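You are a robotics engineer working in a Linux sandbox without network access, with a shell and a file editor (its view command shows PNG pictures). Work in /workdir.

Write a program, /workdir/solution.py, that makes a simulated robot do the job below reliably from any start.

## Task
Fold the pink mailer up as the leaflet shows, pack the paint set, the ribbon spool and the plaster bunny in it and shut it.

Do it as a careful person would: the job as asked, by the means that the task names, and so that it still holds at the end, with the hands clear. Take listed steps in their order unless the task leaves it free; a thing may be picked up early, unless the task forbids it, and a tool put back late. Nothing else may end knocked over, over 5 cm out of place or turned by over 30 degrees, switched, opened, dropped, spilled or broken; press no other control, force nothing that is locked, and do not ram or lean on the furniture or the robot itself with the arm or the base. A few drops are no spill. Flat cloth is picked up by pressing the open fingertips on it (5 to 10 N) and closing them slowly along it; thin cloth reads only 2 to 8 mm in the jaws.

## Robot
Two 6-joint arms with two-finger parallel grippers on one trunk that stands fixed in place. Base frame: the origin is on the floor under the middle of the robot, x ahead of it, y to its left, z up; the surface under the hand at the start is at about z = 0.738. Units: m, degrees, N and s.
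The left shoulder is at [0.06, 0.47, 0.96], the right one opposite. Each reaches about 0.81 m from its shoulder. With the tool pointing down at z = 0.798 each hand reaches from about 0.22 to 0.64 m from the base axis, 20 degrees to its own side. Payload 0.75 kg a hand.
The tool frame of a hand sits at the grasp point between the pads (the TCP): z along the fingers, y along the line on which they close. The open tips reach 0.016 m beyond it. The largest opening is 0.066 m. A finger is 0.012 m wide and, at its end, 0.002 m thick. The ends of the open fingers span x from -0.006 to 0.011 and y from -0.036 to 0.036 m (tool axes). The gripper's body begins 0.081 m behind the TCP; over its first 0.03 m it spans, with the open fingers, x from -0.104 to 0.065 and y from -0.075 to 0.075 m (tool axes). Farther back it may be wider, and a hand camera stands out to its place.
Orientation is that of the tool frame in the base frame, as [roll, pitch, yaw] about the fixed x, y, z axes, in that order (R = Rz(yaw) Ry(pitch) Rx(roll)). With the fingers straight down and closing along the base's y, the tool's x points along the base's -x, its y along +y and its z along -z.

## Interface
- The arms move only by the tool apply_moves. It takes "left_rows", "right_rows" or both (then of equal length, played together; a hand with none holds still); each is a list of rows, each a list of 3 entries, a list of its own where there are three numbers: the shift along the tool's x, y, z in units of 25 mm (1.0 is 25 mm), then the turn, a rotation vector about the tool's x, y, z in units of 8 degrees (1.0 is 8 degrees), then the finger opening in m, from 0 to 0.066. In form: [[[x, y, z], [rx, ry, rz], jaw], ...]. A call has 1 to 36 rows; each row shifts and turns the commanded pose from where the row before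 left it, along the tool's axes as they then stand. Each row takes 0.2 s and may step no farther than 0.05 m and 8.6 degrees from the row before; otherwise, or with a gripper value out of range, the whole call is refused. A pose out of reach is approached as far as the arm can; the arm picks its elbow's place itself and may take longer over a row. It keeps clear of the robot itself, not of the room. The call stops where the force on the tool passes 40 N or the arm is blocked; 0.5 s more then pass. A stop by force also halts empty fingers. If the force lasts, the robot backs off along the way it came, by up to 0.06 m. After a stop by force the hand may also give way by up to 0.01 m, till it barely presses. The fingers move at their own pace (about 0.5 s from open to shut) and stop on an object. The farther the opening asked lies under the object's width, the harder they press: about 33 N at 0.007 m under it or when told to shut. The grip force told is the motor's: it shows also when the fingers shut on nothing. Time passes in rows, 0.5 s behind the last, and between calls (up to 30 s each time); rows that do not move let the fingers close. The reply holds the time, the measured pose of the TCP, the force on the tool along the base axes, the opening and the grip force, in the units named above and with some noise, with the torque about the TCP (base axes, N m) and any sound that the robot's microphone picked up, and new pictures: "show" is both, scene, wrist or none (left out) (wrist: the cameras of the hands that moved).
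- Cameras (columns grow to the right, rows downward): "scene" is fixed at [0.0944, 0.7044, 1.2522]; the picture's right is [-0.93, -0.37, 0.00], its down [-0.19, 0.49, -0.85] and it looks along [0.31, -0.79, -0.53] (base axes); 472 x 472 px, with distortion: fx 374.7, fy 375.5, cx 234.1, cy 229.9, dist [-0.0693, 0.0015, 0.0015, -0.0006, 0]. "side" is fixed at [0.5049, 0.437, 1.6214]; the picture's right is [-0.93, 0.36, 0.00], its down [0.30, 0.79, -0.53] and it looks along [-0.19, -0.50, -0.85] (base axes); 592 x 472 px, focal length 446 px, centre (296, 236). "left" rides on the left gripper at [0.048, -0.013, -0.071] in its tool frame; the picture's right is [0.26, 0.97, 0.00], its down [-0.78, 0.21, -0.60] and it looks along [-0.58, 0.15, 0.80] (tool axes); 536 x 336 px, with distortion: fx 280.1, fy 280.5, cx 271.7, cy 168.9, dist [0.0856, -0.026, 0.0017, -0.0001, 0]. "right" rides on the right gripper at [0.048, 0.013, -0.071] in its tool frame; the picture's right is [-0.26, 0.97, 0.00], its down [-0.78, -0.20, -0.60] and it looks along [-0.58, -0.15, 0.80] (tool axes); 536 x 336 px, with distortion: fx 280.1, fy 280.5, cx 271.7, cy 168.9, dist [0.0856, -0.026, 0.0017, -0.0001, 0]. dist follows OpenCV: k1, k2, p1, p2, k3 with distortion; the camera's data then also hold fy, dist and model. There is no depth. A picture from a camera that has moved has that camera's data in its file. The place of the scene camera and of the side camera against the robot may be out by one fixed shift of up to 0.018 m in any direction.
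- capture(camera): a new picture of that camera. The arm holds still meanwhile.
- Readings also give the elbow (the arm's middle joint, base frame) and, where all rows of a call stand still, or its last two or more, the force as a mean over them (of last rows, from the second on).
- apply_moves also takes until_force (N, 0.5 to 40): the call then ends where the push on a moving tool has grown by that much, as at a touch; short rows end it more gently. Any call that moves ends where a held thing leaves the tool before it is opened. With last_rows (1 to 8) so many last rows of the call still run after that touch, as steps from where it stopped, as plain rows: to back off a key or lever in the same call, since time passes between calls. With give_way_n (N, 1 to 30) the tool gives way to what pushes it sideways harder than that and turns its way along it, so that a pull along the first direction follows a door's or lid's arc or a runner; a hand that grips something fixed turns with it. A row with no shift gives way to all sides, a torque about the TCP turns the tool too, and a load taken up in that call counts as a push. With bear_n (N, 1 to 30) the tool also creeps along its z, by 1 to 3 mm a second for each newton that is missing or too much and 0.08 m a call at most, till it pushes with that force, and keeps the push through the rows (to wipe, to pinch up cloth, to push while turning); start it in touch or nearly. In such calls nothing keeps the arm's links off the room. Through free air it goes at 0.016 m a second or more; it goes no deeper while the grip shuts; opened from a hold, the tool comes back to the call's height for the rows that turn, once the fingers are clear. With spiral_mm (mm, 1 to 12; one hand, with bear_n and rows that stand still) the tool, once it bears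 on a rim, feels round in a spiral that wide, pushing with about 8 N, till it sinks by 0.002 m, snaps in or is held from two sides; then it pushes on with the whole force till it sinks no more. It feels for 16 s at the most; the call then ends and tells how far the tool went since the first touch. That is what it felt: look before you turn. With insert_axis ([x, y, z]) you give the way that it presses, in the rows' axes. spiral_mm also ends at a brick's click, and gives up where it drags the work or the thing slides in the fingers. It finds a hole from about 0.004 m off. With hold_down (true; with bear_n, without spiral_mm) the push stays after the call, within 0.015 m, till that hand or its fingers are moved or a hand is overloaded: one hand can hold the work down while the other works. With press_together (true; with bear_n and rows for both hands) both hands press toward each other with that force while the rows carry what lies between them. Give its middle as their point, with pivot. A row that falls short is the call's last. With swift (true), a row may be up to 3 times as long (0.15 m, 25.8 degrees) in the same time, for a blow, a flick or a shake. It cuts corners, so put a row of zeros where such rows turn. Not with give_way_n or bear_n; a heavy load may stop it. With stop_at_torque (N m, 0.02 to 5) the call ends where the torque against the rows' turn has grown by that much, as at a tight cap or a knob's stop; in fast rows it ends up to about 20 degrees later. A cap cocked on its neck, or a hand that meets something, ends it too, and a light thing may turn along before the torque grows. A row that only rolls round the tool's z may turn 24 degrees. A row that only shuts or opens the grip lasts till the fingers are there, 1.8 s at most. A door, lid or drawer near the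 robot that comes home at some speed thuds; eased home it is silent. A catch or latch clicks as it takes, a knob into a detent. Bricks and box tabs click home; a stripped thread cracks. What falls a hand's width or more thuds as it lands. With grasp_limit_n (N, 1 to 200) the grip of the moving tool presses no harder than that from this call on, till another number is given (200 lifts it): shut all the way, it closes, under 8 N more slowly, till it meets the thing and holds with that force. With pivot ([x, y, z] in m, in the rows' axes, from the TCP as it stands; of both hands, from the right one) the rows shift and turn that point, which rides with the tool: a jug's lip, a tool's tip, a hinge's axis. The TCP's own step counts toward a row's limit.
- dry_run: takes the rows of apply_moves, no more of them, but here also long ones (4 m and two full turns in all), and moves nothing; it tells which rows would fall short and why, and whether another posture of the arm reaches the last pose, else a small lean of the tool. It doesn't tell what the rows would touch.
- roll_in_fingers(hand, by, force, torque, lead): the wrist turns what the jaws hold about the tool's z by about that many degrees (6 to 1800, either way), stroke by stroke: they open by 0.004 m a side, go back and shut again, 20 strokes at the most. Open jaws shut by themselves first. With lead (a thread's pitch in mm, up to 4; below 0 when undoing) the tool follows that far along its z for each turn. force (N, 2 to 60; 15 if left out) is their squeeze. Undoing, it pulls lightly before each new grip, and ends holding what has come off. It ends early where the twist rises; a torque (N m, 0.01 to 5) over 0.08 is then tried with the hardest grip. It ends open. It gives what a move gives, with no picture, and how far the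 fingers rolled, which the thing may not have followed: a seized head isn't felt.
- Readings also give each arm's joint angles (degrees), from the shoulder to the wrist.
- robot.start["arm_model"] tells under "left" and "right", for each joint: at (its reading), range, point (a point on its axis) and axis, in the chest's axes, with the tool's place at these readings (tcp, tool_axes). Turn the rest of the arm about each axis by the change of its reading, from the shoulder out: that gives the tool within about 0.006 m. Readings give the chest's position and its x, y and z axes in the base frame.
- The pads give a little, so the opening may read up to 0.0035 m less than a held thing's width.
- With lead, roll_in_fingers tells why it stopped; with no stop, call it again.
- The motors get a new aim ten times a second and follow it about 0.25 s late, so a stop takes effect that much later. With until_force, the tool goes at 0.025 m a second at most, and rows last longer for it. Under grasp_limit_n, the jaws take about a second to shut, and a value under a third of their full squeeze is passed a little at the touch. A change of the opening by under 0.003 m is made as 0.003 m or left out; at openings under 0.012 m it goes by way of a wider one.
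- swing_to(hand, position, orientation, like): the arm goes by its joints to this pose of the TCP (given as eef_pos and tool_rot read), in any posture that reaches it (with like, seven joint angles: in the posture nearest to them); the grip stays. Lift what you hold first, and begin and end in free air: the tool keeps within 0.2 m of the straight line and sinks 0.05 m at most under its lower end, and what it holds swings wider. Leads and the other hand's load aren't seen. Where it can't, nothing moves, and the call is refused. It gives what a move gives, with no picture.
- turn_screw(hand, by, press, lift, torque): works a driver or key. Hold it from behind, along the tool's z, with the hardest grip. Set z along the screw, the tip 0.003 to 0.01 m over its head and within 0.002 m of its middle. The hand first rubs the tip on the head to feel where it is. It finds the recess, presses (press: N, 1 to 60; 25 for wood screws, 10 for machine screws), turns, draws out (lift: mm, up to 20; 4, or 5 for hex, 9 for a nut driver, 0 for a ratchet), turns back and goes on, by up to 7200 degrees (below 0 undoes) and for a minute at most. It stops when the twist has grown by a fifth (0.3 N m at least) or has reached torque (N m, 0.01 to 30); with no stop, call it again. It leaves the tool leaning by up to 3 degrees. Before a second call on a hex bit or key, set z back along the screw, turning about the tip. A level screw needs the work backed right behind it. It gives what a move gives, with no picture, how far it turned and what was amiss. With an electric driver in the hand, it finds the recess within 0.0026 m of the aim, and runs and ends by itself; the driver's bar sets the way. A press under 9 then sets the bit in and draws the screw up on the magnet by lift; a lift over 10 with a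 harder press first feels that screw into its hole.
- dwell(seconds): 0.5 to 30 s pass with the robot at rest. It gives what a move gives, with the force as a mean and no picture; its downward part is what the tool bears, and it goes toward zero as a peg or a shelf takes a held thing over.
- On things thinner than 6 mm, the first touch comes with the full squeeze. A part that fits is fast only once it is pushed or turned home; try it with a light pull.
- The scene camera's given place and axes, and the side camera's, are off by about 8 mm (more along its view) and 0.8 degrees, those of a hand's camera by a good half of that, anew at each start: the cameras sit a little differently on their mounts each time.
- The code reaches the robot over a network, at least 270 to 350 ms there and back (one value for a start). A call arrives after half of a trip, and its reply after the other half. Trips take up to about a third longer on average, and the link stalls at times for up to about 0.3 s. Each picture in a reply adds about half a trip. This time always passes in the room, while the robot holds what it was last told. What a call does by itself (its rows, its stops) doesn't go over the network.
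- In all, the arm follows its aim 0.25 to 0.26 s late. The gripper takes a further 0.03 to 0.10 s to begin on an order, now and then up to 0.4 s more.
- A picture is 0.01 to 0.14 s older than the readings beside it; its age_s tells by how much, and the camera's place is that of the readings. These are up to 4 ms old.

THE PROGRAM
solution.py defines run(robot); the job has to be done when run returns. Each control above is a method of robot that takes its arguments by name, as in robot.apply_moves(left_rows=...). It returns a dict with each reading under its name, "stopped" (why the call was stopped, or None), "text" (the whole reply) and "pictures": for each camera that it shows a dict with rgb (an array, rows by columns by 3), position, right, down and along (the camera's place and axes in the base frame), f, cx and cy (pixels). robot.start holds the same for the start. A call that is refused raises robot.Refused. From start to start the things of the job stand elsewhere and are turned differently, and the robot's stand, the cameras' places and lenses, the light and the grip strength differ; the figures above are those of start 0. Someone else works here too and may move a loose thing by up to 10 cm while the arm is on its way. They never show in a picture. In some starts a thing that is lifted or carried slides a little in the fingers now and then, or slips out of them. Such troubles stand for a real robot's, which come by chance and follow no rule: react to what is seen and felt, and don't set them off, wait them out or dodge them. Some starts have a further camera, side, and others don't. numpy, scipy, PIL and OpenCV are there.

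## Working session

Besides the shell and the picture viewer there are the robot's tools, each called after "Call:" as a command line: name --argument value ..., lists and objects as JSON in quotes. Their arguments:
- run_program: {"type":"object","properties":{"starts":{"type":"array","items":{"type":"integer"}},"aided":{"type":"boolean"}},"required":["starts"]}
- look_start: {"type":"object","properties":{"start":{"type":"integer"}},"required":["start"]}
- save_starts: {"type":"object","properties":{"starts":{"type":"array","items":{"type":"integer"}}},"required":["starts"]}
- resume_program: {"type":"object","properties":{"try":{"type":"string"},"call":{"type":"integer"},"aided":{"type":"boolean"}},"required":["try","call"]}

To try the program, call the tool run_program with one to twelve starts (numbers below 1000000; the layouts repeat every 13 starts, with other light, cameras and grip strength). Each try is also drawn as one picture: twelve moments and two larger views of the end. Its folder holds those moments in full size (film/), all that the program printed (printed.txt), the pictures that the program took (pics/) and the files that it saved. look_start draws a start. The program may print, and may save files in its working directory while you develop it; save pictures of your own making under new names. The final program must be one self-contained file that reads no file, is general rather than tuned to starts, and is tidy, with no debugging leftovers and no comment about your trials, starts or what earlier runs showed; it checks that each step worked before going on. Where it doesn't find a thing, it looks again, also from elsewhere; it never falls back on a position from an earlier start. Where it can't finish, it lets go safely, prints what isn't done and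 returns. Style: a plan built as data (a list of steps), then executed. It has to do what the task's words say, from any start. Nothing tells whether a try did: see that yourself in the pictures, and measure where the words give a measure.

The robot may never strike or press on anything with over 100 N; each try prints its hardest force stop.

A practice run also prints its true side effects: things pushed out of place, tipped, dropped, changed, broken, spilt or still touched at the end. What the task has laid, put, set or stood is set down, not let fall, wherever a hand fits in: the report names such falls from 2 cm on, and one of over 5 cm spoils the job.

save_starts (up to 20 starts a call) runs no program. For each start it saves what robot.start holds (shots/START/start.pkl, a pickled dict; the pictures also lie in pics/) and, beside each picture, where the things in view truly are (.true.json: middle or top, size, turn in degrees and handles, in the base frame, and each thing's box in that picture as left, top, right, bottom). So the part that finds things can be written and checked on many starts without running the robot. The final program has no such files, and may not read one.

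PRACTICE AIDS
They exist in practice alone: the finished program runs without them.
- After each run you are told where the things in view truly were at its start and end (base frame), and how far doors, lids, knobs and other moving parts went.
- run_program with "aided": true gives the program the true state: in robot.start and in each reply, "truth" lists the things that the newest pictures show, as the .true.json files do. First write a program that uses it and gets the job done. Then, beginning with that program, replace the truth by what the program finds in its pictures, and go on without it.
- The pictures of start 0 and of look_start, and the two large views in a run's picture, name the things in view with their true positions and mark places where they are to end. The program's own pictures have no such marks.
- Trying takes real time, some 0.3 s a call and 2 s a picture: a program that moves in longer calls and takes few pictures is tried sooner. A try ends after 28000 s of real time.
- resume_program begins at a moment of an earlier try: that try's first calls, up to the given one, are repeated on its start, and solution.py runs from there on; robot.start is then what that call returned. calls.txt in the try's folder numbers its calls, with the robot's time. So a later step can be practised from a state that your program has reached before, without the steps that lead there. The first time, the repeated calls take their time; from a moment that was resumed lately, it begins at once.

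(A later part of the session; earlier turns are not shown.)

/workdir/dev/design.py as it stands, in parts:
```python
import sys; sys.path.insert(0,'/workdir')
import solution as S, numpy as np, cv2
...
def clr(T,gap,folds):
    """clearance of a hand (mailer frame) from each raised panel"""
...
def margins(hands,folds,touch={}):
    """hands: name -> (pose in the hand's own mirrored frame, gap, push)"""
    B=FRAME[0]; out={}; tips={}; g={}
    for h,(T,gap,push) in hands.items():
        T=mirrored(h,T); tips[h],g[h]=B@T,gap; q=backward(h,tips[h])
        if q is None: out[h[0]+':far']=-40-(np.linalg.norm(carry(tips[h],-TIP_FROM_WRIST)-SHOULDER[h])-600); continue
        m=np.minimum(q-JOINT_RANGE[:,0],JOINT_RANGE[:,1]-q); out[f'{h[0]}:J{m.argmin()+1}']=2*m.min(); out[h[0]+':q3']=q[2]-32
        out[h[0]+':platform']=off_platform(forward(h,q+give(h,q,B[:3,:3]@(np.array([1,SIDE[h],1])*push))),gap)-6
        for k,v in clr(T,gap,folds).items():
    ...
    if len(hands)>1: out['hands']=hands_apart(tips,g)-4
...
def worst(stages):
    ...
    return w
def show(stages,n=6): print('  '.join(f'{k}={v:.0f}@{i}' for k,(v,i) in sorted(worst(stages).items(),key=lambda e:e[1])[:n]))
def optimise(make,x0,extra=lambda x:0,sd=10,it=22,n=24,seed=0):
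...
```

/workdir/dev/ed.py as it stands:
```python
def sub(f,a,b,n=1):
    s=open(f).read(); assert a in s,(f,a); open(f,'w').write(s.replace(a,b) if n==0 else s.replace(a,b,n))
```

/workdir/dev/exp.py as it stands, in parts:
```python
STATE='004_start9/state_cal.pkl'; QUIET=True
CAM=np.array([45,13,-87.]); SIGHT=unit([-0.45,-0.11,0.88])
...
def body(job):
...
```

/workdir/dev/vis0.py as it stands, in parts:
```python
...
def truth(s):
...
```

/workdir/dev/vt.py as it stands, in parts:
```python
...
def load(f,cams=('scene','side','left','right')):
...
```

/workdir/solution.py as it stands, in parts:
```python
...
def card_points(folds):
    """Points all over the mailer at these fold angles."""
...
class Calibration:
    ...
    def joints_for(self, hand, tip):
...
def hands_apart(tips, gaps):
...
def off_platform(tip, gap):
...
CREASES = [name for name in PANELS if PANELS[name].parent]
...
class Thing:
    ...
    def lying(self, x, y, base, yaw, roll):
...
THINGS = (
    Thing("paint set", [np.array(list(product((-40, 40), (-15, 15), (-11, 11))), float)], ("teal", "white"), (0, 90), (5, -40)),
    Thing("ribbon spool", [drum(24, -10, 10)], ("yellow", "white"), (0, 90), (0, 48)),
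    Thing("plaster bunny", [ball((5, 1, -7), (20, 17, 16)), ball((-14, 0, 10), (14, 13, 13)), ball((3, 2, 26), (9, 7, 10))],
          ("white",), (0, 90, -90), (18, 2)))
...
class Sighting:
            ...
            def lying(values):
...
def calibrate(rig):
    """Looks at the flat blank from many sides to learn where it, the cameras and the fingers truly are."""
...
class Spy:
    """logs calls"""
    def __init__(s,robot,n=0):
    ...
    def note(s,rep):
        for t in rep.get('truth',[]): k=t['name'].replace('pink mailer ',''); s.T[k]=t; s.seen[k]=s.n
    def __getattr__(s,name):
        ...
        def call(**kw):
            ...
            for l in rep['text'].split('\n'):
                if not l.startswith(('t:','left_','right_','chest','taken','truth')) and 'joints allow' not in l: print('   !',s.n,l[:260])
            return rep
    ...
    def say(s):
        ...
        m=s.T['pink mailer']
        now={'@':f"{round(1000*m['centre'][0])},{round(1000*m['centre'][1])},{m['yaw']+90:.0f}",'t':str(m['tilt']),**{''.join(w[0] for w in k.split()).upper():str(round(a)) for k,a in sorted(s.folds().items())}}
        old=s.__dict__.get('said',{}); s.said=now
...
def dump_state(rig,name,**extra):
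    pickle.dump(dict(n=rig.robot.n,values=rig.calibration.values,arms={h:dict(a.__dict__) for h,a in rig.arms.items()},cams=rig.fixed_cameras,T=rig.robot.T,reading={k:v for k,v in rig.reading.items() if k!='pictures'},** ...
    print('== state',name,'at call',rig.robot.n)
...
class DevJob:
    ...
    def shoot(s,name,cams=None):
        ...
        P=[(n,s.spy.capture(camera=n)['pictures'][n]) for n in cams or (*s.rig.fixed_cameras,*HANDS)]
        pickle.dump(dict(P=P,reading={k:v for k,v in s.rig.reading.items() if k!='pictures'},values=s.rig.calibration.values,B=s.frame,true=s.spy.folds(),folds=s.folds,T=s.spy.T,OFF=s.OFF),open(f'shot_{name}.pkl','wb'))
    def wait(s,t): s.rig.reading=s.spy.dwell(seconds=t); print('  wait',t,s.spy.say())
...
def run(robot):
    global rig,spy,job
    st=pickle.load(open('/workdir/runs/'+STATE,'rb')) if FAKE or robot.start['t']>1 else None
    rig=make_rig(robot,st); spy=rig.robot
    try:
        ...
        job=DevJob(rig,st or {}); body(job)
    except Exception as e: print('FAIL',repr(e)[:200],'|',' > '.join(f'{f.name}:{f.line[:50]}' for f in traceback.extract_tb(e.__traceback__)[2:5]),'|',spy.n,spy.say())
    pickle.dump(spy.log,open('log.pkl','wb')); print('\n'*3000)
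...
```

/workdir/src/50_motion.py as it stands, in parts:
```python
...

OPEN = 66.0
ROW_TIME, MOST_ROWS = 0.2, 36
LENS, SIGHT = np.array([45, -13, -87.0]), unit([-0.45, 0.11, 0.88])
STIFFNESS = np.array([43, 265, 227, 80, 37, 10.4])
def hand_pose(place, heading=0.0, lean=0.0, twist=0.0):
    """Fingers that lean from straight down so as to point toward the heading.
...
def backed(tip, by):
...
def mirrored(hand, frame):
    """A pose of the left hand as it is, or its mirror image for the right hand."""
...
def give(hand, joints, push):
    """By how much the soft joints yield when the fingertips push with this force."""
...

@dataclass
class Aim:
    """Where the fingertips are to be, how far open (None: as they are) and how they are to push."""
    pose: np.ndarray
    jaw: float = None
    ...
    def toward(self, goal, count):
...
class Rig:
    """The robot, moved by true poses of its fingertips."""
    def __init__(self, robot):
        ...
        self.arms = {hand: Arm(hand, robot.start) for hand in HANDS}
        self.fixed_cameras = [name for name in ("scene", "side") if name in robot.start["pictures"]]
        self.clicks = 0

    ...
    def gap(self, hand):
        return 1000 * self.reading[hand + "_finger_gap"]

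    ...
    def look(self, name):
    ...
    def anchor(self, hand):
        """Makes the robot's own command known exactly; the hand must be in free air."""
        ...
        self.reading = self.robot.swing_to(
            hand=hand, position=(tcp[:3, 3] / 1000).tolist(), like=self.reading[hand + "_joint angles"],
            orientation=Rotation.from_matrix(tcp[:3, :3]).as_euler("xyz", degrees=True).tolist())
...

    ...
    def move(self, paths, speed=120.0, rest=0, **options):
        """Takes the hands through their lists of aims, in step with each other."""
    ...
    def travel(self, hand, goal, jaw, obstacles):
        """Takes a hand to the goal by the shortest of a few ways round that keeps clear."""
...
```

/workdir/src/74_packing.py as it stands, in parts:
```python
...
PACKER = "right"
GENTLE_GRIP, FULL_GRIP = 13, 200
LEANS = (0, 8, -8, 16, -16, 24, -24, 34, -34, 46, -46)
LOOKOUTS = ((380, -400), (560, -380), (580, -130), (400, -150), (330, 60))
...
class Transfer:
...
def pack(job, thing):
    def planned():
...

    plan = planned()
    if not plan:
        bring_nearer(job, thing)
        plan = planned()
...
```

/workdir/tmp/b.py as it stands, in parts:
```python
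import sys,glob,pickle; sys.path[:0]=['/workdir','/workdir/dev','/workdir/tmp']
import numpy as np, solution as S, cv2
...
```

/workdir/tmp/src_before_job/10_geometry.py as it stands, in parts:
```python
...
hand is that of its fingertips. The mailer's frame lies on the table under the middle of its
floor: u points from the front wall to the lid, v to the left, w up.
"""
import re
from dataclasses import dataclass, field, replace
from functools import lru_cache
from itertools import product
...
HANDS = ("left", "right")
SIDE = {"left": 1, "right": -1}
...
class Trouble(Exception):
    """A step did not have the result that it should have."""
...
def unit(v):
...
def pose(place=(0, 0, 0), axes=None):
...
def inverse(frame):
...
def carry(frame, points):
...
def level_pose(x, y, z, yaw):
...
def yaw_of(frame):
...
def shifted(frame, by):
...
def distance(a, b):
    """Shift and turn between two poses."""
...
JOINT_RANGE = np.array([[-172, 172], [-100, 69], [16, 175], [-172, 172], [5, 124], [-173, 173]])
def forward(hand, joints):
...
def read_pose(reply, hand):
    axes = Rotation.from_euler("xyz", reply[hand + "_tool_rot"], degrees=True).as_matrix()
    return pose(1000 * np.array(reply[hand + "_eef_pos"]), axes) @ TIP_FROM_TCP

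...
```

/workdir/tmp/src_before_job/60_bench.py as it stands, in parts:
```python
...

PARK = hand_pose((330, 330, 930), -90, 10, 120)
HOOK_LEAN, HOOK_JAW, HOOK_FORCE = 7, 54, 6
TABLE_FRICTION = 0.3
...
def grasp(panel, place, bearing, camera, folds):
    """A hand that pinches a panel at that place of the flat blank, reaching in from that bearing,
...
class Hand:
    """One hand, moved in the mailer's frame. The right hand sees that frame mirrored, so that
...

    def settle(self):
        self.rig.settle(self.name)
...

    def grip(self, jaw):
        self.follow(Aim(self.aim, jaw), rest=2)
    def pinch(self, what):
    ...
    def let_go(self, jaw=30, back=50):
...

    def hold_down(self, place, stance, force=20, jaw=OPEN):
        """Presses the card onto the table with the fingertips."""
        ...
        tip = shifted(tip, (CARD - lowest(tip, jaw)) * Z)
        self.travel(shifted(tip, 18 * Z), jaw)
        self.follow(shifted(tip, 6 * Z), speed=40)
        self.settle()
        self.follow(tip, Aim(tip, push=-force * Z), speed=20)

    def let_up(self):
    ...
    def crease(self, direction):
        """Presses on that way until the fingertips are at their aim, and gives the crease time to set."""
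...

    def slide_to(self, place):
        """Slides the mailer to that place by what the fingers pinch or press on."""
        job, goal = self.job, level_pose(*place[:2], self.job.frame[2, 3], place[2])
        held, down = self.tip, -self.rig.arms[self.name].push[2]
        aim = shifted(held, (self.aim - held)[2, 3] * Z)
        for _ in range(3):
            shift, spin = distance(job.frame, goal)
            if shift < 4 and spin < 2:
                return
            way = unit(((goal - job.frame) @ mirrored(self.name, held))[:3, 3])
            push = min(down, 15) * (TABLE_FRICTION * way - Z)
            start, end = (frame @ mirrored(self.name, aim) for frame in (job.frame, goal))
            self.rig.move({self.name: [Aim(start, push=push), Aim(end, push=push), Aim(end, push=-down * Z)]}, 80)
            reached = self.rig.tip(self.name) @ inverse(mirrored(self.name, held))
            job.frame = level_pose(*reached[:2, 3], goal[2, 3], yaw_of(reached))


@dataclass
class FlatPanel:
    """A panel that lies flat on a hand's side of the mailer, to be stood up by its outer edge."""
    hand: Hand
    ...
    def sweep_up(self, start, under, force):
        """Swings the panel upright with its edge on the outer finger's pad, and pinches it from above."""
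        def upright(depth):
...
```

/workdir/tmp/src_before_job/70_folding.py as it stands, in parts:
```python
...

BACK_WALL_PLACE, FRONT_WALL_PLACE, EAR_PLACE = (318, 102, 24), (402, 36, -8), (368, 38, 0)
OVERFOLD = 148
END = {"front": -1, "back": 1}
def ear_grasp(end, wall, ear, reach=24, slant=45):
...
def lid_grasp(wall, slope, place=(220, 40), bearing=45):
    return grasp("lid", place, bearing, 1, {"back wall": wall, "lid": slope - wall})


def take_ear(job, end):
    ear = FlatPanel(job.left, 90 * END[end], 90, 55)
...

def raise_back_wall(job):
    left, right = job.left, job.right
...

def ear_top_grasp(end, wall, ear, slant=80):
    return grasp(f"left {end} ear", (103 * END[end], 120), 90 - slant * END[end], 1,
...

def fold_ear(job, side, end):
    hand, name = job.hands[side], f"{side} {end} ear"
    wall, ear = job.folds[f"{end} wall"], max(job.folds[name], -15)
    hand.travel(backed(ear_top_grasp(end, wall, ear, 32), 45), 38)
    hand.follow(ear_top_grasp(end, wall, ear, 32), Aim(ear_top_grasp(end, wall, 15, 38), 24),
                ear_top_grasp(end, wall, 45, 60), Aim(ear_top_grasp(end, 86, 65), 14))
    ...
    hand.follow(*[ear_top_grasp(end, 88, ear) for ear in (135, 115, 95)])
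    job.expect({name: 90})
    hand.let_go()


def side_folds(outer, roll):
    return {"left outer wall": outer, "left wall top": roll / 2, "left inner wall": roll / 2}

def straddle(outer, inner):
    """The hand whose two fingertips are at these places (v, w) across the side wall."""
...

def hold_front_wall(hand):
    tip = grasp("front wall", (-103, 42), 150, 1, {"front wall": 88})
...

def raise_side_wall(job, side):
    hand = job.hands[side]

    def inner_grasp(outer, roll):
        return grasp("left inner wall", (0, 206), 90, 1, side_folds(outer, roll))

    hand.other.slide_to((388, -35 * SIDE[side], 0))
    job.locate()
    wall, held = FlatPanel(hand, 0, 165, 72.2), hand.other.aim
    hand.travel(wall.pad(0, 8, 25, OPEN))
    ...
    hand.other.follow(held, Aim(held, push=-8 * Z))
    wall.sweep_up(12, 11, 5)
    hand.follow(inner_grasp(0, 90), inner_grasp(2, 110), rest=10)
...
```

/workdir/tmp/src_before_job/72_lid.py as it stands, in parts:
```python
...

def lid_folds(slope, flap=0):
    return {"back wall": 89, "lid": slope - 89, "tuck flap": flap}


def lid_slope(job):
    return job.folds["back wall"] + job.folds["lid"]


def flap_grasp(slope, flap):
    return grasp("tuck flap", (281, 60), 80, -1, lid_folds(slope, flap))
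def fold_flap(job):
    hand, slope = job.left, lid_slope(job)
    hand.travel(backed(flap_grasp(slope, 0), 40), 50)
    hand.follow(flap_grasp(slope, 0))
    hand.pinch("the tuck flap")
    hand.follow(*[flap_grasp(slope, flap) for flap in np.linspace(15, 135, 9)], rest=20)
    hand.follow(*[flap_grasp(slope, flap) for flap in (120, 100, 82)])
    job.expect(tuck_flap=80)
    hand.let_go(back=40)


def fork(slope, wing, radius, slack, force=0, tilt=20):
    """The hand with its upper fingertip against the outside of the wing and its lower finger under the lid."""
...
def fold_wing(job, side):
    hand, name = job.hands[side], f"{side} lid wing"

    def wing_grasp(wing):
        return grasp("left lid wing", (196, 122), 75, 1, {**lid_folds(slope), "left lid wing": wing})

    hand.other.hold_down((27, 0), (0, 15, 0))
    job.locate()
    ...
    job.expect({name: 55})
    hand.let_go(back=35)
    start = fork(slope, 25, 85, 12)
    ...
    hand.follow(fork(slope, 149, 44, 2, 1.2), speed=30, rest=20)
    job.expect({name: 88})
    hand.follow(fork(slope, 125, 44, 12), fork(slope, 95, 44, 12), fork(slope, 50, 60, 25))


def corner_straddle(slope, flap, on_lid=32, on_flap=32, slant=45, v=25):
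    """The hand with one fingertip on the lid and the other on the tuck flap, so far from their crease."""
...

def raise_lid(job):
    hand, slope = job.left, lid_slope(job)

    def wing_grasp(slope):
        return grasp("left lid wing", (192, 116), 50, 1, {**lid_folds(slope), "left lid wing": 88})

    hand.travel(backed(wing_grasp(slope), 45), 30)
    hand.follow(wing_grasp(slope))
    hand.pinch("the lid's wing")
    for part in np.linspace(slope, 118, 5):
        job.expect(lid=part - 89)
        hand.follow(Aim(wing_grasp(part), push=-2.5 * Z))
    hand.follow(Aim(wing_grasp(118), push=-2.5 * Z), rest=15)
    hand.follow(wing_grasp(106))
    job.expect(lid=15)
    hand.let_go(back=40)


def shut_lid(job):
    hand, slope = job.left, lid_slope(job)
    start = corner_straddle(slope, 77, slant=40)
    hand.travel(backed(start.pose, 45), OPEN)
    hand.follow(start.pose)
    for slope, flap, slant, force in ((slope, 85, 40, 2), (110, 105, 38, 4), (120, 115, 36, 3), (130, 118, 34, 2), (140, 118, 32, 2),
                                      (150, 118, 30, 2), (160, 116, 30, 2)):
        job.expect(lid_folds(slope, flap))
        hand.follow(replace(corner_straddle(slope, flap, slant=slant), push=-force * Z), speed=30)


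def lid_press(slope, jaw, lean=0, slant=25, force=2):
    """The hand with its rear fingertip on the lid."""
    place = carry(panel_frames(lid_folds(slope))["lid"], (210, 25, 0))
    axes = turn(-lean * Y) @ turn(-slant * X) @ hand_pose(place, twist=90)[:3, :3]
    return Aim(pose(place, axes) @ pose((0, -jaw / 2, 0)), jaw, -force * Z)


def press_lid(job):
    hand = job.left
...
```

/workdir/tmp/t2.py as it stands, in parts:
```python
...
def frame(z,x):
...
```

```bash
cd /workdir && python3 - <<'EOF'
import sys; sys.path.insert(0,'dev')
from ed import sub
def between(f,a,b,new):
    s=open(f).read(); i=s.index(a); j=s.index(b,i) if b else len(s); open(f,'w').write(s[:i]+new+s[j:])
f='src/60_bench.py'
sub(f,"PARK = hand_pose((330, 330, 930), -90, 10, 120)","PARK = hand_pose((370, 280, 975), -90, 8, 90)")
between(f,"    def settle(self):","    def grip(",'''    def approach(self, goal, jaw=OPEN):
        """Travels to a pose by the mailer, and follows the mailer if it is moved meanwhile."""
        for _ in range(3):
            self.travel(goal, jaw)
            if self.job.locate() < 5:
                return
        raise Trouble("the mailer does not stay where it is")

    def settle(self):
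        self.rig.settle(self.name)

    def park(self):
        rig, place = self.rig, mirrored(self.name, PARK)
        if max(distance(rig.aim(self.name), place)) > 1:
            rig.travel(self.name, place, OPEN, self.job.obstacles())
        if not rig.arms[self.name].exact:
            rig.anchor(self.name)

''')
sub(f,"        self.travel(shifted(tip, 18 * Z), jaw)\n        self.follow(shifted(tip, 6 * Z), speed=40)\n        self.settle()\n        self.follow(tip, Aim(tip, push=-force * Z), speed=20)\n",
"        self.approach(shifted(tip, 18 * Z), jaw)\n        self.follow(shifted(tip, 6 * Z), speed=40)\n        self.settle()\n        self.follow(tip, Aim(tip, push=-force * Z), speed=20)\n        if self.job.locate() > 15:\n            raise Trouble(\"the mailer has moved from under the hand\")\n")
between(f,"    def slide_to(","\n\n@dataclass\nclass FlatPanel",'''    def slide_to(self, place):
        """Slides the mailer to that place (x, y, yaw) by what the fingers pinch."""
        job, goal = self.job, level_pose(*place[:2], self.job.table, place[2])
        down = -self.rig.arms[self.name].push[2]
        job.locate()
        for _ in range(3):
            if job.stands_at(place, 6):
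                return
            held = self.tip
            aim = shifted(held, (self.aim - held)[2, 3] * Z)
            way = unit(((goal - job.frame) @ mirrored(self.name, held))[:3, 3])
            push = down * (TABLE_FRICTION * way - Z)
            start, end = (frame @ mirrored(self.name, aim) for frame in (job.frame, goal))
            self.rig.move({self.name: [Aim(start, push=push), Aim(end, push=push), Aim(end, push=-down * Z)]}, 80)
            reached = self.rig.tip(self.name) @ inverse(mirrored(self.name, held))
            job.frame = level_pose(*reached[:2, 3], job.table, yaw_of(reached))
            job.locate()
        if not job.stands_at(place, 14):
            raise Trouble("the mailer does not slide into place")
''')

f='src/70_folding.py'
between(f,"BACK_WALL_PLACE,","OVERFOLD =","BACK_WALL_PLACE, FRONT_WALL_PLACE, EAR_PLACE = (318, 102, 24), (404, 36, -8), (368, 38, 0)\nSIDE_WALL_PLACES = {\"left\": (388, -35, 0), \"right\": (388, 35, 0)}\n")
between(f,"def raise_back_wall(","def ear_top_grasp(",'''def hold_floor_front(hand):
    hand.hold_down((-52, 33), (-67, 40, -67))


def lift_back_wall(job):
    """Lifts the back wall, and the lid with it, by its ear."""
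    left, right = job.left, job.right
    right.hold_down((88, 70), (-80, 40, 100))
    take_ear(job, "back")
    right.let_up()
    right.park()
    left.slide_to(BACK_WALL_PLACE)
    hold_floor_front(right)
    left.grip(14)
    left.follow(ear_grasp("back", 0, 90))
    left.pinch("the ear")
    job.expect({"back wall": 52, "left back ear": 0})
    left.follow(*[ear_grasp("back", wall, ear) for wall, ear in
                  ((20, 80), (40, 60), (60, 35), (80, 0), (95, -30), (105, -45))], rest=10)
    left.follow(*[ear_grasp("back", wall, ear) for wall, ear in ((85, -25), (70, -10))])
    left.grip(50)
    left.follow(backed(left.aim, 50))
    right.let_up()


def crease_back_wall(job):
    """Folds the back wall far over by the lid, so that it springs back to upright."""
    left, right = job.left, job.right
    bring(job, BACK_WALL_PLACE, 20)
    hold_floor_front(right)
    start = job.folds["back wall"], lid_slope(job)
    left.travel(lid_grasp(*start, (200, 165), 60))
    left.follow(lid_grasp(*start, (200, 120), 60), lid_grasp(*start, (220, 100)), lid_grasp(*start))
    left.pinch("the lid")
    job.expect({"back wall": 80, "lid": -54, "left back ear": -12, "right back ear": -24})
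    for wall, slope, force in ((70, 52, 4), (90, 50, 5), (120, 50, 6), (OVERFOLD, 52, 9)):
        left.follow(Aim(lid_grasp(wall, slope), push=force * toward(0, wall + 90)), speed=40)
    left.crease(toward(0, OVERFOLD + 90))
    left.follow(*[lid_grasp(wall, slope) for wall, slope in ((130, 44), (110, 37), (88, 32))])
    left.grip(40)
    left.follow(lid_grasp(82, 27, (220, 115)), lid_grasp(82, 27, (192, 115), 95), lid_grasp(82, 27, (188, 160), 95))
    right.let_up()


def raise_front_wall(job):
    """Folds the front wall far over by its ear, so that it springs back to upright."""
    left, right = job.left, job.right
    bring(job, FRONT_WALL_PLACE)
    right.hold_down((-88, 60), (-90, 30, 90))
    take_ear(job, "front")
    right.let_up()
    right.hold_down((30, 40), (0, 0, 0))
    left.grip(14)
    left.follow(ear_grasp("front", 0, 90))
    left.pinch("the ear")
    job.expect({"front wall": 88, "left front ear": -12, "right front ear": -15})
    for wall, ear in ((20, 80), (40, 60), (60, 35), (80, 5), (100, -25), (125, -45), (OVERFOLD, -50)):
        left.follow(Aim(ear_grasp("front", wall, ear), push=6 * (wall > 130) * toward(180, wall + 90)))
    left.crease(toward(180, OVERFOLD + 90))
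    left.follow(*[ear_grasp("front", wall, ear) for wall, ear in ((130, -40), (110, -30), (90, -25))])
    left.grip(40)
    left.follow(backed(left.aim, 50))
    left.park()
    right.let_up()


def hold_front_wall(hand, place, force=8):
    """Pinches the front wall, slides the mailer to that place and presses it down there."""
    tip = grasp("front wall", (-103, 42), 150, 1, {"front wall": 88})
    hand.approach(backed(tip, 45), 30)
    hand.follow(tip)
    hand.pinch("the front wall")
    hand.follow(Aim(tip, push=-4 * Z))
    hand.slide_to(place)
    hand.follow(Aim(hand.aim, push=-force * Z))


def bring(job, place, tolerance=8):
    """Slides the mailer to that place, by its front wall or, until that stands, by a wing of the lid."""
    if job.stands_at(place, tolerance):
        return
    if job.folds["front wall"] > 70:
        hand = job.right if job.frame[1, 3] + place[1] < 140 else job.left
        hold_front_wall(hand, place, 4)
    else:
        hand, tip = job.left, lid_grasp(job.folds["back wall"], lid_slope(job), (192, 115), 95)
        hand.approach(backed(tip, 45), 44)
        hand.follow(tip)
        hand.pinch("the lid's wing")
        hand.follow(shifted(tip, 4 * Z))
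        hand.slide_to(place)
    hand.let_go(36, 45)
    hand.park()
    job.locate()


''')
between(f,"def fold_ear(","    wall, ear = job.folds",'''def fold_ear(job, side, end):
    """Swings an ear in from above and folds it far over, so that it stays along the floor's edge."""
    hand, name = job.hands[side], f"{side} {end} ear"
    hold_front_wall(hand.other, EAR_PLACE)
''')
sub(f,'''    job.expect({name: 90})
    hand.let_go()
''','''    job.expect({name: 87})
    hand.let_go()
    hand.park()
    hand.other.let_go()
''')
between(f,"def hold_front_wall(hand):","    def inner_grasp(",'''def raise_side_wall(job, side):
    """Tips the mailer to get a finger under the side wall's edge, and breaks the wall's creases in."""
    hand = job.hands[side]

''')
sub(f,'''    hand.other.slide_to((388, -35 * SIDE[side], 0))
    job.locate()
''','''    hold_front_wall(hand.other, SIDE_WALL_PLACES[side])
''')
between(f,"    wall.sweep_up(12, 11, 5)",None,'''    job.expect({f"{side} outer wall": 33, f"{side} wall top": 8, f"{side} inner wall": 38})
    wall.sweep_up(12, 11, 5)
    hand.follow(inner_grasp(0, 90), inner_grasp(2, 110), rest=10)
    hand.follow(*[inner_grasp(*angles) for angles in ((25, 82), (45, 58), (68, 34))], rest=10)
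    hand.follow(inner_grasp(50, 42), inner_grasp(36, 48))
    hand.let_go()
    hand.other.let_go()


def roll_side_wall(job, side):
    """Stands the outer wall up with one finger while the other rolls the inner wall over the ears."""
    hand, heard = job.hands[side], job.rig.clicks
    hold_front_wall(hand.other, SIDE_WALL_PLACES[side])
    start = straddle((215, 44), (183, 76))
    hand.travel(start.pose, start.jaw)
    job.expect({f"{side} outer wall": 89, f"{side} wall top": 60, f"{side} inner wall": 120})
    hand.follow(straddle((167, 44), (135, 76)), straddle((136, 54), (104, 86)), straddle((113, 54), (81, 86)))
    hand.follow(*[straddle((96, min(54, w)), (v, w)) for v, w in ((60, 80), (56, 65), (58, 52), (66, 42), (76, 38), (83, 38))],
                speed=20)
    hand.grip(0)
    hand.other.let_go()
    job.locate()
    lock_tabs(hand, heard)
    job.expect({f"{side} outer wall": 90, f"{side} wall top": 90, f"{side} inner wall": 90, "back wall": 88})


def lock_tabs(hand, heard):
    """Works the pinched wall while the other hand presses on its top, until its tabs click home."""
    rig, other = hand.rig, hand.other
    top = hand_pose((-36, -89, 75), -5, 49, 88) @ pose((0, 3, 0))
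    other.travel(shifted(top, (-6, 0, 12)), 6)
    other.follow(shifted(top, 5 * Z))
    other.settle()
    other.follow(top, Aim(top, push=-10 * Z), speed=20)
    for force in (20, 22, 25, 25, 25, 25, 25, 25):
        hand.grip(12)
        other.follow(Aim(top, push=-force * Z), rest=10)
        hand.follow(Aim(hand.aim, 0), rest=10)
        hand.grip(14)
        if rig.clicks > heard:
            break
    hand.grip(0)
    other.follow(other.tip, shifted(other.tip, (-4, 0, 8)), backed(shifted(other.tip, 8 * Z), 40))
    other.park()
    hand.let_go(36, 55)
    if rig.clicks == heard:
        raise Trouble("the wall's tabs have not clicked home")
''')
sub(f,"def take_ear(",'''def lid_slope(job):
    return job.folds["back wall"] + job.folds["lid"]


def take_ear(''')

f='src/72_lid.py'
between(f,"def lid_slope(","def flap_grasp(","")
sub(f,"def lid_folds(","LID_PLACE, SHUTTING_PLACE = (356, 18, 0), (340, 60, 10)\n\n\ndef lid_folds(")
sub(f,'''    hand, slope = job.left, lid_slope(job)
    hand.travel(backed(flap_grasp(slope, 0), 40), 50)
    hand.follow(flap_grasp(slope, 0))
    hand.pinch("the tuck flap")
''','''    """Pinches the tuck flap from the side and folds it far over."""
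    hold_front_wall(job.right, LID_PLACE, 16)
    hand, slope, flap = job.left, lid_slope(job), job.folds["tuck flap"]
    hand.travel(backed(flap_grasp(slope, flap), 40), 50)
    hand.follow(flap_grasp(slope, flap))
    hand.pinch("the tuck flap")
    job.expect({"tuck flap": 78, "lid": job.folds["lid"]})
''')
sub(f,"np.linspace(15, 135, 9)","np.linspace(flap, 135, 10)")
sub(f,'''    job.expect(tuck_flap=80)
    hand.let_go(back=40)
''','''    hand.let_go(back=40)
    job.right.let_go()
''')
sub(f,'''    hand, name = job.hands[side], f"{side} lid wing"
''','''    """Pinches a wing to fold it up, then squeezes it far over, so that it stays square to the lid."""
    hand, name = job.hands[side], f"{side} lid wing"
''')
between(f,"    hand.other.hold_down((27, 0)","    hand.let_go(back=35)",'''    bring(job, LID_PLACE, 14)
    hand.other.hold_down((27, 0), (0, 15, 0))
    slope, wing = lid_slope(job), job.folds[name]
    hand.travel(backed(wing_grasp(wing), 40), 50)
    hand.follow(wing_grasp(wing))
    hand.pinch("the lid's wing")
    job.expect({name: 55})
    hand.follow(*map(wing_grasp, np.linspace(wing, 100, 5)), rest=10)
    hand.follow(*map(wing_grasp, (80, 55)))
''')
sub(f,"    job.expect({name: 88})\n","    job.expect({name: 86, \"lid\": job.folds[\"lid\"]})\n")
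sub(f,"fork(slope, 50, 60, 25))\n","fork(slope, 50, 60, 25))\n    hand.other.let_up()\n")
between(f,"def raise_lid(","def lid_press(",'''def raise_lid(job):
    """Swings the lid past upright by a wing."""
    def wing_grasp(slope):
        return grasp("left lid wing", (192, 116), 50, 1, {**lid_folds(slope), "left lid wing": 88})

    bring(job, SHUTTING_PLACE)
    hand, start = job.left, lid_slope(job)
    hand.approach(backed(wing_grasp(start), 45), 30)
    hand.follow(wing_grasp(start))
    hand.pinch("the lid's wing")
    job.expect({"lid": 8})
    hand.follow(*[Aim(wing_grasp(slope), push=-2.5 * Z) for slope in np.linspace(start, 118, 7)], rest=15)
    hand.follow(wing_grasp(106))
    hand.let_go(back=40)


''')
between(f,"def press_lid(",None,'''def shut_lid(job):
    """Brings the lid down with its flap bent in past the front wall, and presses it home."""
    bring(job, SHUTTING_PLACE, 20)
    hand, slope = job.left, lid_slope(job)
    start = corner_straddle(slope, job.folds["tuck flap"], slant=40)
    hand.approach(backed(start.pose, 45), OPEN)
    hand.follow(start.pose)
    job.expect({"lid": 91, "tuck flap": 88})
    for slope, flap, slant, force in ((slope, 85, 40, 2), (110, 105, 38, 4), (120, 117, 36, 3), (130, 123, 34, 2),
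                                      (140, 123, 32, 2), (150, 122, 30, 2), (160, 116, 30, 2)):
        hand.follow(replace(corner_straddle(slope, flap, slant=slant), push=-force * Z), speed=30)
    hand.follow(lid_press(160, 38, 15, 30), lid_press(160, 60), speed=30)
    hand.follow(*[lid_press(slope, 60) for slope in (165, 170, 175, 180)], speed=20)
    hand.follow(lid_press(180, 60, force=10), rest=8)
    hand.follow(hand.tip)
    hand.follow(shifted(hand.tip, 10 * Z), speed=20)
    hand.follow(shifted(hand.tip, 60 * Z))
''')
EOF
cat > src/78_job.py <<'EOF'


# ---------------------------------------------------------------- the job

SURE, SETTLED, NEW, UNKNOWN = 1.0, 4.0, 8.0, 35.0
TRIES = 4


class Job:
    """What is known of the work: where the mailer and the things are and how far each crease is folded."""

    def __init__(self, robot):
        self.rig = Rig(robot)
        self.hands = {name: Hand(self, name) for name in HANDS}
        self.left, self.right = self.hands.values()
        self.frame, self.attempt = None, 0
        self.folds, self.doubts = dict.fromkeys(CREASES, 0.0), dict.fromkeys(CREASES, SURE)
        self.handled = set()
        self.loose, self.packed, self.vacated = {}, {}, []

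    @property
    def table(self):
        return self.frame[2, 3]

    def card(self):
        return carry(self.frame, card_points(self.folds))

    def obstacles(self, but=None):
        return np.vstack([self.card()] + [carry(where, thing.points) for thing, where in self.loose.items() if thing is not but])

    def stands_at(self, place, tolerance):
        shift, spin = distance(self.frame, level_pose(*place[:2], self.table, place[2]))
        return max(shift, 2.2 * spin) < tolerance

    def expect(self, folds):
        """Notes the angles at which these creases should come to rest."""
        self.folds.update(folds)
        self.doubts.update(dict.fromkeys(folds, NEW))
        self.handled.update(folds)

    def locate(self):
        """Finds the mailer and its folds in new pictures; tells how far it is from where it was thought to be."""
        pictures = [self.rig.look(name) for name in (*self.rig.fixed_cameras, *HANDS)]
        finds = []
        for reach, x, y in ((12, 0, 0), (50, 0, 0), (40, 70, 0), (40, -70, 0), (40, 0, 70), (40, 0, -70)):
            finds.append(track(pictures, shifted(self.frame, (x, y, 0)), self.folds, reach, self.doubts))
            if finds[-1][1] > 0.7:
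                break
        shape, confirmed = max(finds, key=lambda find: find[1])
        if confirmed < 0.5:
            raise Trouble("the mailer does not look as it should")
        for name, doubt in self.doubts.items():
            if doubt > SURE:
                self.folds[name], self.doubts[name] = shape.folds[name], SETTLED
        shift, spin = distance(self.frame, shape.frame)
        self.frame = shape.frame
        return max(shift, 2.2 * spin)

    def stand_back(self):
        for hand in self.hands.values():
            hand.park()
        self.locate()

    def recover(self):
        """Frees both hands, whatever they were at, and looks at the mailer afresh."""
        for hand in self.hands.values():
            hand.break_off()
        self.doubts.update(dict.fromkeys(self.handled, UNKNOWN))
        self.stand_back()


def survey(job):
    calibrate(job.rig)
    job.frame = job.rig.calibration.blank


@dataclass
class Step:
    """One step of the job, and the range in which it has to leave each of some creases."""
    what: str
    action: callable
    args: tuple = ()
    result: dict = field(default_factory=dict)

    def check(self, job):
        for name, (low, high) in self.result.items():
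            if not low <= job.folds[name] <= high:
                raise Trouble(f"the {name} is folded by {job.folds[name]:.0f} degrees")


PLAN = [
    Step("find the flat mailer", survey),
    Step("find the things", find_things),
    Step("lift the back wall", lift_back_wall, (), {"back wall": (30, 100)}),
    Step("stand the back wall up", crease_back_wall, (), {"back wall": (68, 100)}),
    Step("stand the front wall up", raise_front_wall, (), {"front wall": (76, 102)}),
    *(Step(f"fold the {side} {end} ear in", fold_ear, (side, end), {f"{side} {end} ear": (70, 110)})
      for side, end in product(HANDS, ("back", "front"))),
    Step("raise the right wall", raise_side_wall, ("right",), {"right outer wall": (18, 100)}),
    Step("roll the right wall in and lock it", roll_side_wall, ("right",), {"right outer wall": (82, 98)}),
    Step("raise the left wall", raise_side_wall, ("left",), {"left outer wall": (18, 100)}),
    Step("roll the left wall in and lock it", roll_side_wall, ("left",), {"left outer wall": (82, 98)}),
    Step("fold the tuck flap", fold_flap, (), {"tuck flap": (66, 100)}),
    *(Step(f"fold the lid's {side} wing", fold_wing, (side,), {f"{side} lid wing": (79, 100)}) for side in HANDS),
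    *(Step(f"pack the {thing.name}", pack, (thing,)) for thing in THINGS),
    Step("raise the lid", raise_lid, (), {"lid": (-6, 30)}),
    Step("shut the lid", shut_lid, (), {"lid": (84, 98)})]


def perform(job, step):
    """Does a step and checks it, trying again if it goes wrong; tells whether it got done."""
    job.handled.clear()
    for job.attempt in range(TRIES):
        try:
            if job.attempt and job.frame is not None:
                job.recover()
            step.action(job, *step.args)
            job.stand_back()
            step.check(job)
            return True
        except (Trouble, job.rig.robot.Refused) as trouble:
            print(f"Trying to {step.what}: {trouble}.")
    return False
EOF
cat > src/90_run.py <<'EOF'


def run(robot):
    job = Job(robot)
    for number, step in enumerate(PLAN):
        if not perform(job, step):
            with suppress(Trouble, robot.Refused):
                if job.frame is not None:
                    job.recover()
            print("Not done: " + "; ".join(left.what for left in PLAN[number:]) + ".")
            return
    print("The mailer is folded, packed and shut.")
EOF
python3 - <<'EOF'
import sys; sys.path.insert(0,'/workdir/dev')
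from ed import sub
sub('/workdir/src/10_geometry.py',"import re\n","import re\nfrom contextlib import suppress\n")
sub('/workdir/src/60_bench.py',"    def hold_down(",'''    def break_off(self):
        """Stops pushing, lets go and draws back, from wherever the hand is."""
        rig, arm = self.rig, self.rig.arms[self.name]
        if rig.tip(self.name)[2, 3] - self.job.table > 225 and self.gap > 30:
            return
        tip, jaw, arm.load = rig.tip(self.name), min(OPEN, self.gap + 14), None
        with suppress(Trouble, rig.robot.Refused):
            rig.move({self.name: [Aim(tip), Aim(tip, jaw)]}, rest=2, grasp_limit_n=FULL_GRIP)
        for away in (backed(shifted(tip, 5 * Z), 50), shifted(tip, 50 * Z), backed(tip, 20)):
            with suppress(Trouble, rig.robot.Refused):
                return rig.move({self.name: [Aim(away, jaw)]}, 60)

    def hold_down(''')
sub('/workdir/src/74_packing.py',"GENTLE_GRIP, FULL_GRIP = 13, 200\n","")
sub('/workdir/src/50_motion.py',"OPEN = 66.0\n","OPEN = 66.0\nGENTLE_GRIP, FULL_GRIP = 13, 200\n")
sub('/workdir/src/74_packing.py',"    plan = planned()\n    if not plan:\n        bring_nearer","    bring(job, LID_PLACE, 16)\n    plan = planned()\n    if not plan:\n        bring_nearer")
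EOF
cat > dev/devkit.py <<'EOF'

# ================= dev only
import pickle, os, traceback, sys, time
np.set_printoptions(precision=1,suppress=True,linewidth=220)
FAKE=False; SHOOT=False; VERBOSE=False; STATE=None; UPTO=99; FROM=None; body=None
def ab(n): return ''.join(w[0] for w in n.split()).upper()
class Spy:
    """logs calls"""
    def __init__(s,robot,n=0):
        s.r=robot; s.start=robot.start; s.Refused=robot.Refused; s.n=n; s.log=[]; s.T={}; s.seen={}; s.note(robot.start); s.rig=None; s.pics={}
    def note(s,rep):
        for t in rep.get('truth',[]): k=t['name'].replace('pink mailer ',''); s.T[k]=t; s.seen[k]=s.n
    def __getattr__(s,name):
        f=getattr(s.r,name)
        def call(**kw):
            rep=f(**kw); s.n+=1; s.note(rep); s.pics.update(rep.get('pictures',{}))
            s.log.append(dict(n=s.n,call=name,where=[f.name for f in traceback.extract_stack()[-9:-1]],rep={k:v for k,v in rep.items() if k!='pictures'},frame=job.frame,arms={h:(a.aim.copy(),a.sense.copy(),a.command.copy()) for h,a in s.rig.arms.items()}))
            for l in rep['text'].split('\n'):
                if l and not l.startswith(('t:','left_','right_','chest','taken','truth','stops so far')) and 'joints allow' not in l: print('   !',s.n,l[:200].replace('; the commanded pose is now the measured one',''))
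            return rep
        return call
    def box(s):
        m=s.T['pink mailer']; return level_pose(*(1000*np.array(m['centre'])-[0,0,1.5]),m['yaw']+90)
    def folds(s,age=1e9): return {k:t['now'] for k,t in s.T.items() if 'now' in t and s.n-s.seen[k]<=age}
    def say(s):
        if 'pink mailer' not in s.T: return ''
        m=s.T['pink mailer']
        now={'@':f"{round(1000*m['centre'][0])},{round(1000*m['centre'][1])},{m['yaw']+90:.0f}",'t':str(m['tilt']),**{ab(k):str(round(a)) for k,a in sorted(s.folds().items())}}
        for t in THINGS:
            if t.name in s.T and s.n-s.seen[t.name]<5:
                k=s.T[t.name]; p=carry(inverse(s.box()),1000*np.array(k['centre']))
                if np.abs(p[:2]).max()<100: now[ab(t.name)]=f"({p[0]:.0f},{p[1]:.0f},{p[2]:.0f};{(k['yaw']-m['yaw'])%180-90:.0f},t{k['tilt']})"
        old=s.__dict__.get('said',{}); s.said=now
        return ' '.join(k+v for k,v in now.items() if old.get(k,'0')!=v)
OFF=None
def save(name,step=None):
    if FAKE: return
    r=job.rig; d={k:v for k,v in job.__dict__.items() if k not in('rig','hands','left','right')}
    for k in ('loose','packed'): d[k]={t.name:w for t,w in d[k].items()}
    pickle.dump(dict(n=spy.n,step=step,values=r.calibration.values,arms={h:{k:v for k,v in a.__dict__.items() if k!='load'} for h,a in r.arms.items()},cams=r.fixed_cameras,T=spy.T,reading={k:v for k,v in r.reading.items() if k!='pictures'},job=d,OFF=OFF,B=job.frame),open(f'state_{name}.pkl','wb'))
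def shoot(name,cams=None):
    pickle.dump(dict(P=[(n,spy.pics[n]) for n in cams or (*rig.fixed_cameras,*HANDS)],reading={k:v for k,v in rig.reading.items() if k!='pictures'},values=rig.calibration.values,B=OFF@spy.box() if OFF is not None and spy.T else job.frame,frame=job.frame,true=spy.folds(),folds=dict(job.folds),doubts=dict(job.doubts),T=spy.T,OFF=OFF),open(f'shot_{name}.pkl','wb'))
_track=track; QS=[]
def track(*a):
    r=_track(*a); QS.append(r[1]); return r
_locate=Job.locate
def locate(s):
    global OFF
    if FAKE: return 0
    old=s.frame,dict(s.folds),dict(s.doubts); k=len(QS); odd=True
    try: moved=_locate(s); odd=len(QS)>k+1
    finally:
        if SHOOT or odd: new=s.frame,s.folds,s.doubts; s.frame,s.folds,s.doubts=old; shoot(spy.n); s.frame,s.folds,s.doubts=new
    t=''
    if spy.T:
        if OFF is None: OFF=s.frame@inverse(spy.box())
        E=inverse(OFF@spy.box())@s.frame
        if np.abs(E[:2,3]).max()>3.5 or abs(yaw_of(E))>1.6: t=f'err{np.r_[E[:2,3],yaw_of(E)]}'
        t+=''.join(f' {ab(n)}{s.folds[n]:.0f}/{a:.0f}' for n,a in spy.folds(4).items() if abs(s.folds[n]-a)>(20 if 'top' in n or 'inner' in n else 7))
    if t or odd or moved>8: print(f'   locate {spy.n} moved {moved:.0f} q',np.round(100*np.array(QS[k:])).astype(int),t)
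    return moved
Job.locate=locate
_follow=Hand.follow
def follow(s,*a,**k):
    _follow(s,*a,**k); f=sys._getframe(1)
    if not(VERBOSE is True or VERBOSE and f.f_code.co_name in VERBOSE): return
    A=s.aim[:3,3]; print(spy.n,s.name[0],f.f_code.co_name[:5],*np.round(A).astype(int),'e',*np.round(s.tip[:3,3]-A).astype(int),'g',round(s.gap,1),spy.say())
Hand.follow=follow
_init=Trouble.__init__
def tinit(s,*a):
    _init(s,*a); print('   TROUBLE',spy.n,'>'.join(f.name for f in traceback.extract_stack()[-7:-1] if f.filename.endswith('solution.py') or 1),str(a[0])[:60],spy.say())
Trouble.__init__=tinit
def do(i):
    QS.clear(); ok=perform(job,PLAN[i]); save(i+1,i+1)
    print(f'{i+1:2d}@{spy.n}',PLAN[i].what[:22],'ok' if ok else 'FAIL',f'q{100*min(QS,default=1):.0f}',f'({job.frame[0,3]:.0f},{job.frame[1,3]:.0f},{yaw_of(job.frame):.0f})' if job.frame is not None else '',' '.join(f'{ab(n)}{job.folds[n]:.0f}' for n in sorted(job.handled)),'|',spy.say()); return ok
def run(robot):
    global rig,spy,job,OFF
    st=pickle.load(open('/workdir/runs/'+STATE,'rb')) if robot.start['t']>1 else None
    if st: robot.start.update({k:v for k,v in st['reading'].items() if k not in robot.start})
    spy=Spy(robot,st['n'] if st else 0); job=Job(spy); rig=spy.rig=job.rig; first=0; t0=time.time()
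    if st:
        rig.calibration.values=st['values']; rig.fixed_cameras=st['cams']; OFF=st.get('OFF')
        for h,a in rig.arms.items(): a.__dict__.update(st['arms'][h])
        for k,t in st['T'].items():
            if k not in spy.T and 'truth' in robot.start: spy.T[k]=t; spy.seen[k]=0
        if 'job' in st:
            job.__dict__.update(st['job']); by={t.name:t for t in THINGS}
            for k in ('loose','packed'): setattr(job,k,{by[n]:w for n,w in st['job'][k].items()})
        else: job.frame=st.get('B',rig.calibration.blank); job.expect({k:t['now'] for k,t in st['T'].items() if abs(t.get('now',0))>3})
        first=FROM if FROM is not None else st['step']
        if FAKE: robot.prepare(job)
    try:
        if body: body(job)
        else:
            for i in range(first,min(UPTO,len(PLAN))):
                if not do(i): break
    except Exception as e: print('CRASH',repr(e)[:200],'|',' > '.join(f'{f.name}:{f.line[:50]}' for f in traceback.extract_tb(e.__traceback__)[-4:]),'|',spy.n,spy.say())
    print(f'real {time.time()-t0:.0f}s'); pickle.dump(spy.log,open('log.pkl','wb')); print('\n'*3000)
EOF
cat > mk <<'EOF'
#!/bin/bash
cd /workdir; cat src/[1-7]* dev/devkit.py dev/exp.py > solution.py; python3 -c "import solution"
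EOF
cat > dev/fake.py <<'EOF'
"""fake.py layout first last: dry run of the plan's steps against a kinematic stand-in: reach and clearance only"""
import sys,pickle,os,io,contextlib,traceback; sys.path[:0]=['/workdir','/workdir/dev']
import solution as S, numpy as np
from scipy.spatial.transform import Rotation
from vis0 import truth
from design import clr
S.STATE='004_start9/state_cal.pkl'; S.FAKE=True; S.body=None; S.TRIES=1; S.VERBOSE=False
lay,first,S.UPTO=map(int,sys.argv[1:4]); S.FROM=first-1; TR=truth(lay); st=pickle.load(open('/workdir/runs/'+S.STATE,'rb'))
D=np.array(eval(os.environ.get('D','0,0,0')),float)
DONE={3:{'back wall':52},4:{'back wall':79,'lid':-53,'left back ear':-12,'right back ear':-24},5:{'front wall':88,'left front ear':-12,'right front ear':-15},6:{'left back ear':87},7:{'left front ear':87},8:{'right back ear':87},9:{'right front ear':87},
10:{'right outer wall':33,'right inner wall':45},11:{'right outer wall':90,'right wall top':90,'right inner wall':90,'back wall':89,'lid':-58},12:{'left outer wall':33,'left inner wall':45},13:{'left outer wall':90,'left wall top':90,'left inner wall':90},14:{'tuck flap':78},15:{'left lid wing':87},16:{'right lid wing':86},20:{'lid':8}}
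AT={3:S.BACK_WALL_PLACE,5:S.FRONT_WALL_PLACE,6:S.EAR_PLACE,10:S.SIDE_WALL_PLACES['right'],12:S.SIDE_WALL_PLACES['left'],14:S.LID_PLACE,20:S.SHUTTING_PLACE}
class Fake:
    class Refused(Exception): pass
    def __init__(s): s.start=dict(st['reading'],pictures={})
    def prepare(s,job):
        m=TR['pink mailer']; job.frame=S.level_pose(*(1000*np.array(m['centre'])-[0,0,1.5]),m['yaw']+90); z=job.table
        for t in S.THINGS: job.loose[t]=t.lying(*1000*np.array(TR[t.name]['centre'][:2]),z+5,TR[t.name]['yaw'],0)
        for i in range(first):
            job.folds.update(DONE.get(i,{}))
            if i in AT: job.frame=S.level_pose(*AT[i][:2],z,AT[i][2])
        job.frame=S.pose((*D[:2],0))@job.frame@S.level_pose(0,0,0,D[2]); job.stand_back()
    def rep(s):
        r=dict(s.start,text='',stopped=None)
        for h,a in S.rig.arms.items():
            T=S.forward(h,a.aim)@S.inverse(S.TIP_FROM_TCP)
            r[h+'_eef_pos']=T[:3,3]/1000; r[h+'_tool_rot']=Rotation.from_matrix(T[:3,:3]).as_euler('xyz',degrees=True); r[h+'_joint angles']=np.insert(a.aim,2,0); r[h+'_finger_gap']=max(a.jaw,W[0])/1000
        return r
    def apply_moves(s,**k): return s.rep()
    dwell=swing_to=apply_moves
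W=[2]; S.Rig.look=lambda s,n:None
class Sight:
    def __init__(s,*a): pass
    def fit(s,t,*a): return S.job.loose[t] if t in S.job.loose else S.job.frame@S.job.packed[t],1
    def likely_places(s,t): return [0]
S.Sighting=Sight; _take=S.take
def take(job,t,plan):
    W[0]=plan.width; q=[job.rig.calibration.joints_for('right',T).round() for T in (plan.take,plan.put)]
    print('PLAN',t.name,'lean',np.degrees(np.arccos(-plan.take[2,2])).round(),*q,file=sys.stderr); _take(job,t,plan)
S.take=take; _put=S.put
def put(*a): _put(*a); W[0]=2
S.put=put
LAST=[0]; _vet=S.Rig.vet
def v2(s,ways):
    fr=[f for f in traceback.extract_stack() if f.filename.endswith('solution.py')]
    tips={k:s.tip(k) for k in S.HANDS}; g={k:s.gap(k) for k in S.HANDS}; worst={}; n=len(next(iter(ways.values())))
    def note(k,v,i,lim):
        if v<lim and v<worst.get(k,(1e9,))[0]: worst[k]=(v,i)
    for i,stage in enumerate(zip(*ways.values())):
        for h,a in zip(ways,stage):
            q=s.calibration.joints_for(h,a.pose); tips[h],g[h]=a.pose,a.jaw
            if q is None: note(h[0]+':FAR',0,i,1); continue
            m=np.minimum(q-S.JOINT_RANGE[:,0],S.JOINT_RANGE[:,1]-q); note(f'{h[0]}:J{m.argmin()+1}',m.min(),i,2); note(h[0]+':q3',q[2],i,36)
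            note(h[0]+':platform',S.off_platform(S.forward(h,q+S.give(h,q,a.push)),a.jaw),i,10)
        note('hands',S.hands_apart(tips,g),i,9)
        if os.environ.get('F'):
            for h in list(ways)[:1]:
                for k,v in clr(S.inverse(S.job.frame)@tips[h],g[h],S.job.folds).items(): note(h[0]+':'+k,v,i,3)
    key={k:round(v/3) for k,(v,i) in worst.items()}; new=key!=LAST[0]; LAST[0]=key
    if worst and new and not os.environ.get('Q'): print('VET',fr[3].name,fr[3].line[:40],'|',' '.join(f'{k}={v:.0f}@{i}' for k,(v,i) in worst.items()),f'/{n}',file=sys.stderr)
    _vet(s,ways)
S.Rig.vet=v2
os.chdir('/workdir/tmp'); b=io.StringIO()
with contextlib.redirect_stdout(b): S.run(Fake())
print('layout',lay,'calls',S.spy.n-st['n'],*[l for l in b.getvalue().split('\n') if any(k in l for k in('TROUBLE','CRASH','FAIL','real'))])
EOF
echo "" > dev/exp.py; ./mk; python3 dev/fake.py 9 2 21
```

```text
layout 9 calls 277    TROUBLE 312 <module>>run>do>perform>roll_side_wall>lock_tabs the wall's tabs have not clicked home  11@312 roll the right wall in FAIL q100 (388,35,-0) RIW120 ROW89 RWT60 |  real 10sVET fold_ear hand.follow(*[ear_top_grasp(end, 88, ear | hands=3@16 /17
VET fold_ear hand.follow(*[ear_top_grasp(end, 88, ear | hands=8@1 /9
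VET fold_ear hand.travel(backed(ear_top_grasp(end, wa | r:platform=10@40 /42
VET fold_ear hand.follow(*[ear_top_grasp(end, 88, ear | hands=4@16 /17
VET fold_ear hand.follow(*[ear_top_grasp(end, 88, ear | hands=9@2 /9
```

```bash
cd /workdir && python3 - <<'EOF'
import sys; sys.path.insert(0,'dev')
from ed import sub
f='src/70_folding.py'
sub(f,"def hold_front_wall(hand, place, force=8):","def hold_front_wall(hand, place, force=8, v=42):")
sub(f,"(-103, 42), 150","(-103, v), 150")
sub(f,"hold_front_wall(hand.other, EAR_PLACE)","hold_front_wall(hand.other, EAR_PLACE, v=51)")
sub('dev/fake.py',"text='',","text='t: click',")
EOF
./mk; python3 dev/fake.py 9 6 21; for l in 0 1 2 3 4 5 6 7 8 10 11 12; do python3 dev/fake.py $l 3 3; done 2>&1 | cut -c1-220
```

```text
layout 9 calls 224    TROUBLE 259 fold_wing>follow>follow>move>v2>vet an arm cannot follow its path  15@259 fold the lid's left wi FAIL q100 (356,18,-0) LLW55 |  real 8s
layout 0 calls 36 real 2s
layout 1 calls 36 real 2s
layout 2 calls 36 real 2s
layout 3 calls 2    TROUBLE 37 perform>lift_back_wall>hold_down>approach>travel>travel the right hand finds no clear way @335,-19,13  3@37 lift the back wall FAIL q100 (274,-3,-26)  |  real 2s
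layout 4 calls 36 real 2s
layout 5 calls 36 real 2s
VET lift_back_wall right.hold_down((88, 70), (-80, 40, 100) | r:J2=2@1 /5
VET lift_back_wall take_ear(job, "back") | r:J2=2@0 /3
VET lift_back_wall right.let_up() | r:J2=2@2 /4
layout 6 calls 36 real 2s
layout 7 calls 36 real 1s
layout 8 calls 36 real 2s
VET lift_back_wall right.hold_down((88, 70), (-80, 40, 100) | r:J5=1@21 r:J6=0@24 /26
VET lift_back_wall right.hold_down((88, 70), (-80, 40, 100) | r:J6=-1@1 /2
layout 10 calls 3    TROUBLE 38 hold_down>follow>follow>move>v2>vet an arm cannot follow its path @335,-19,13  3@38 lift the back wall FAIL q100 (318,-11,-28)  |  real 0s
layout 11 calls 36 real 2s
layout 12 calls 36 real 1sVET fold_ear hand.travel(backed(ear_top_grasp(end, wa | r:platform=10@40 /42
VET fold_wing hand.follow(*map(wing_grasp, np.linspace | hands=-9@16 /17
```

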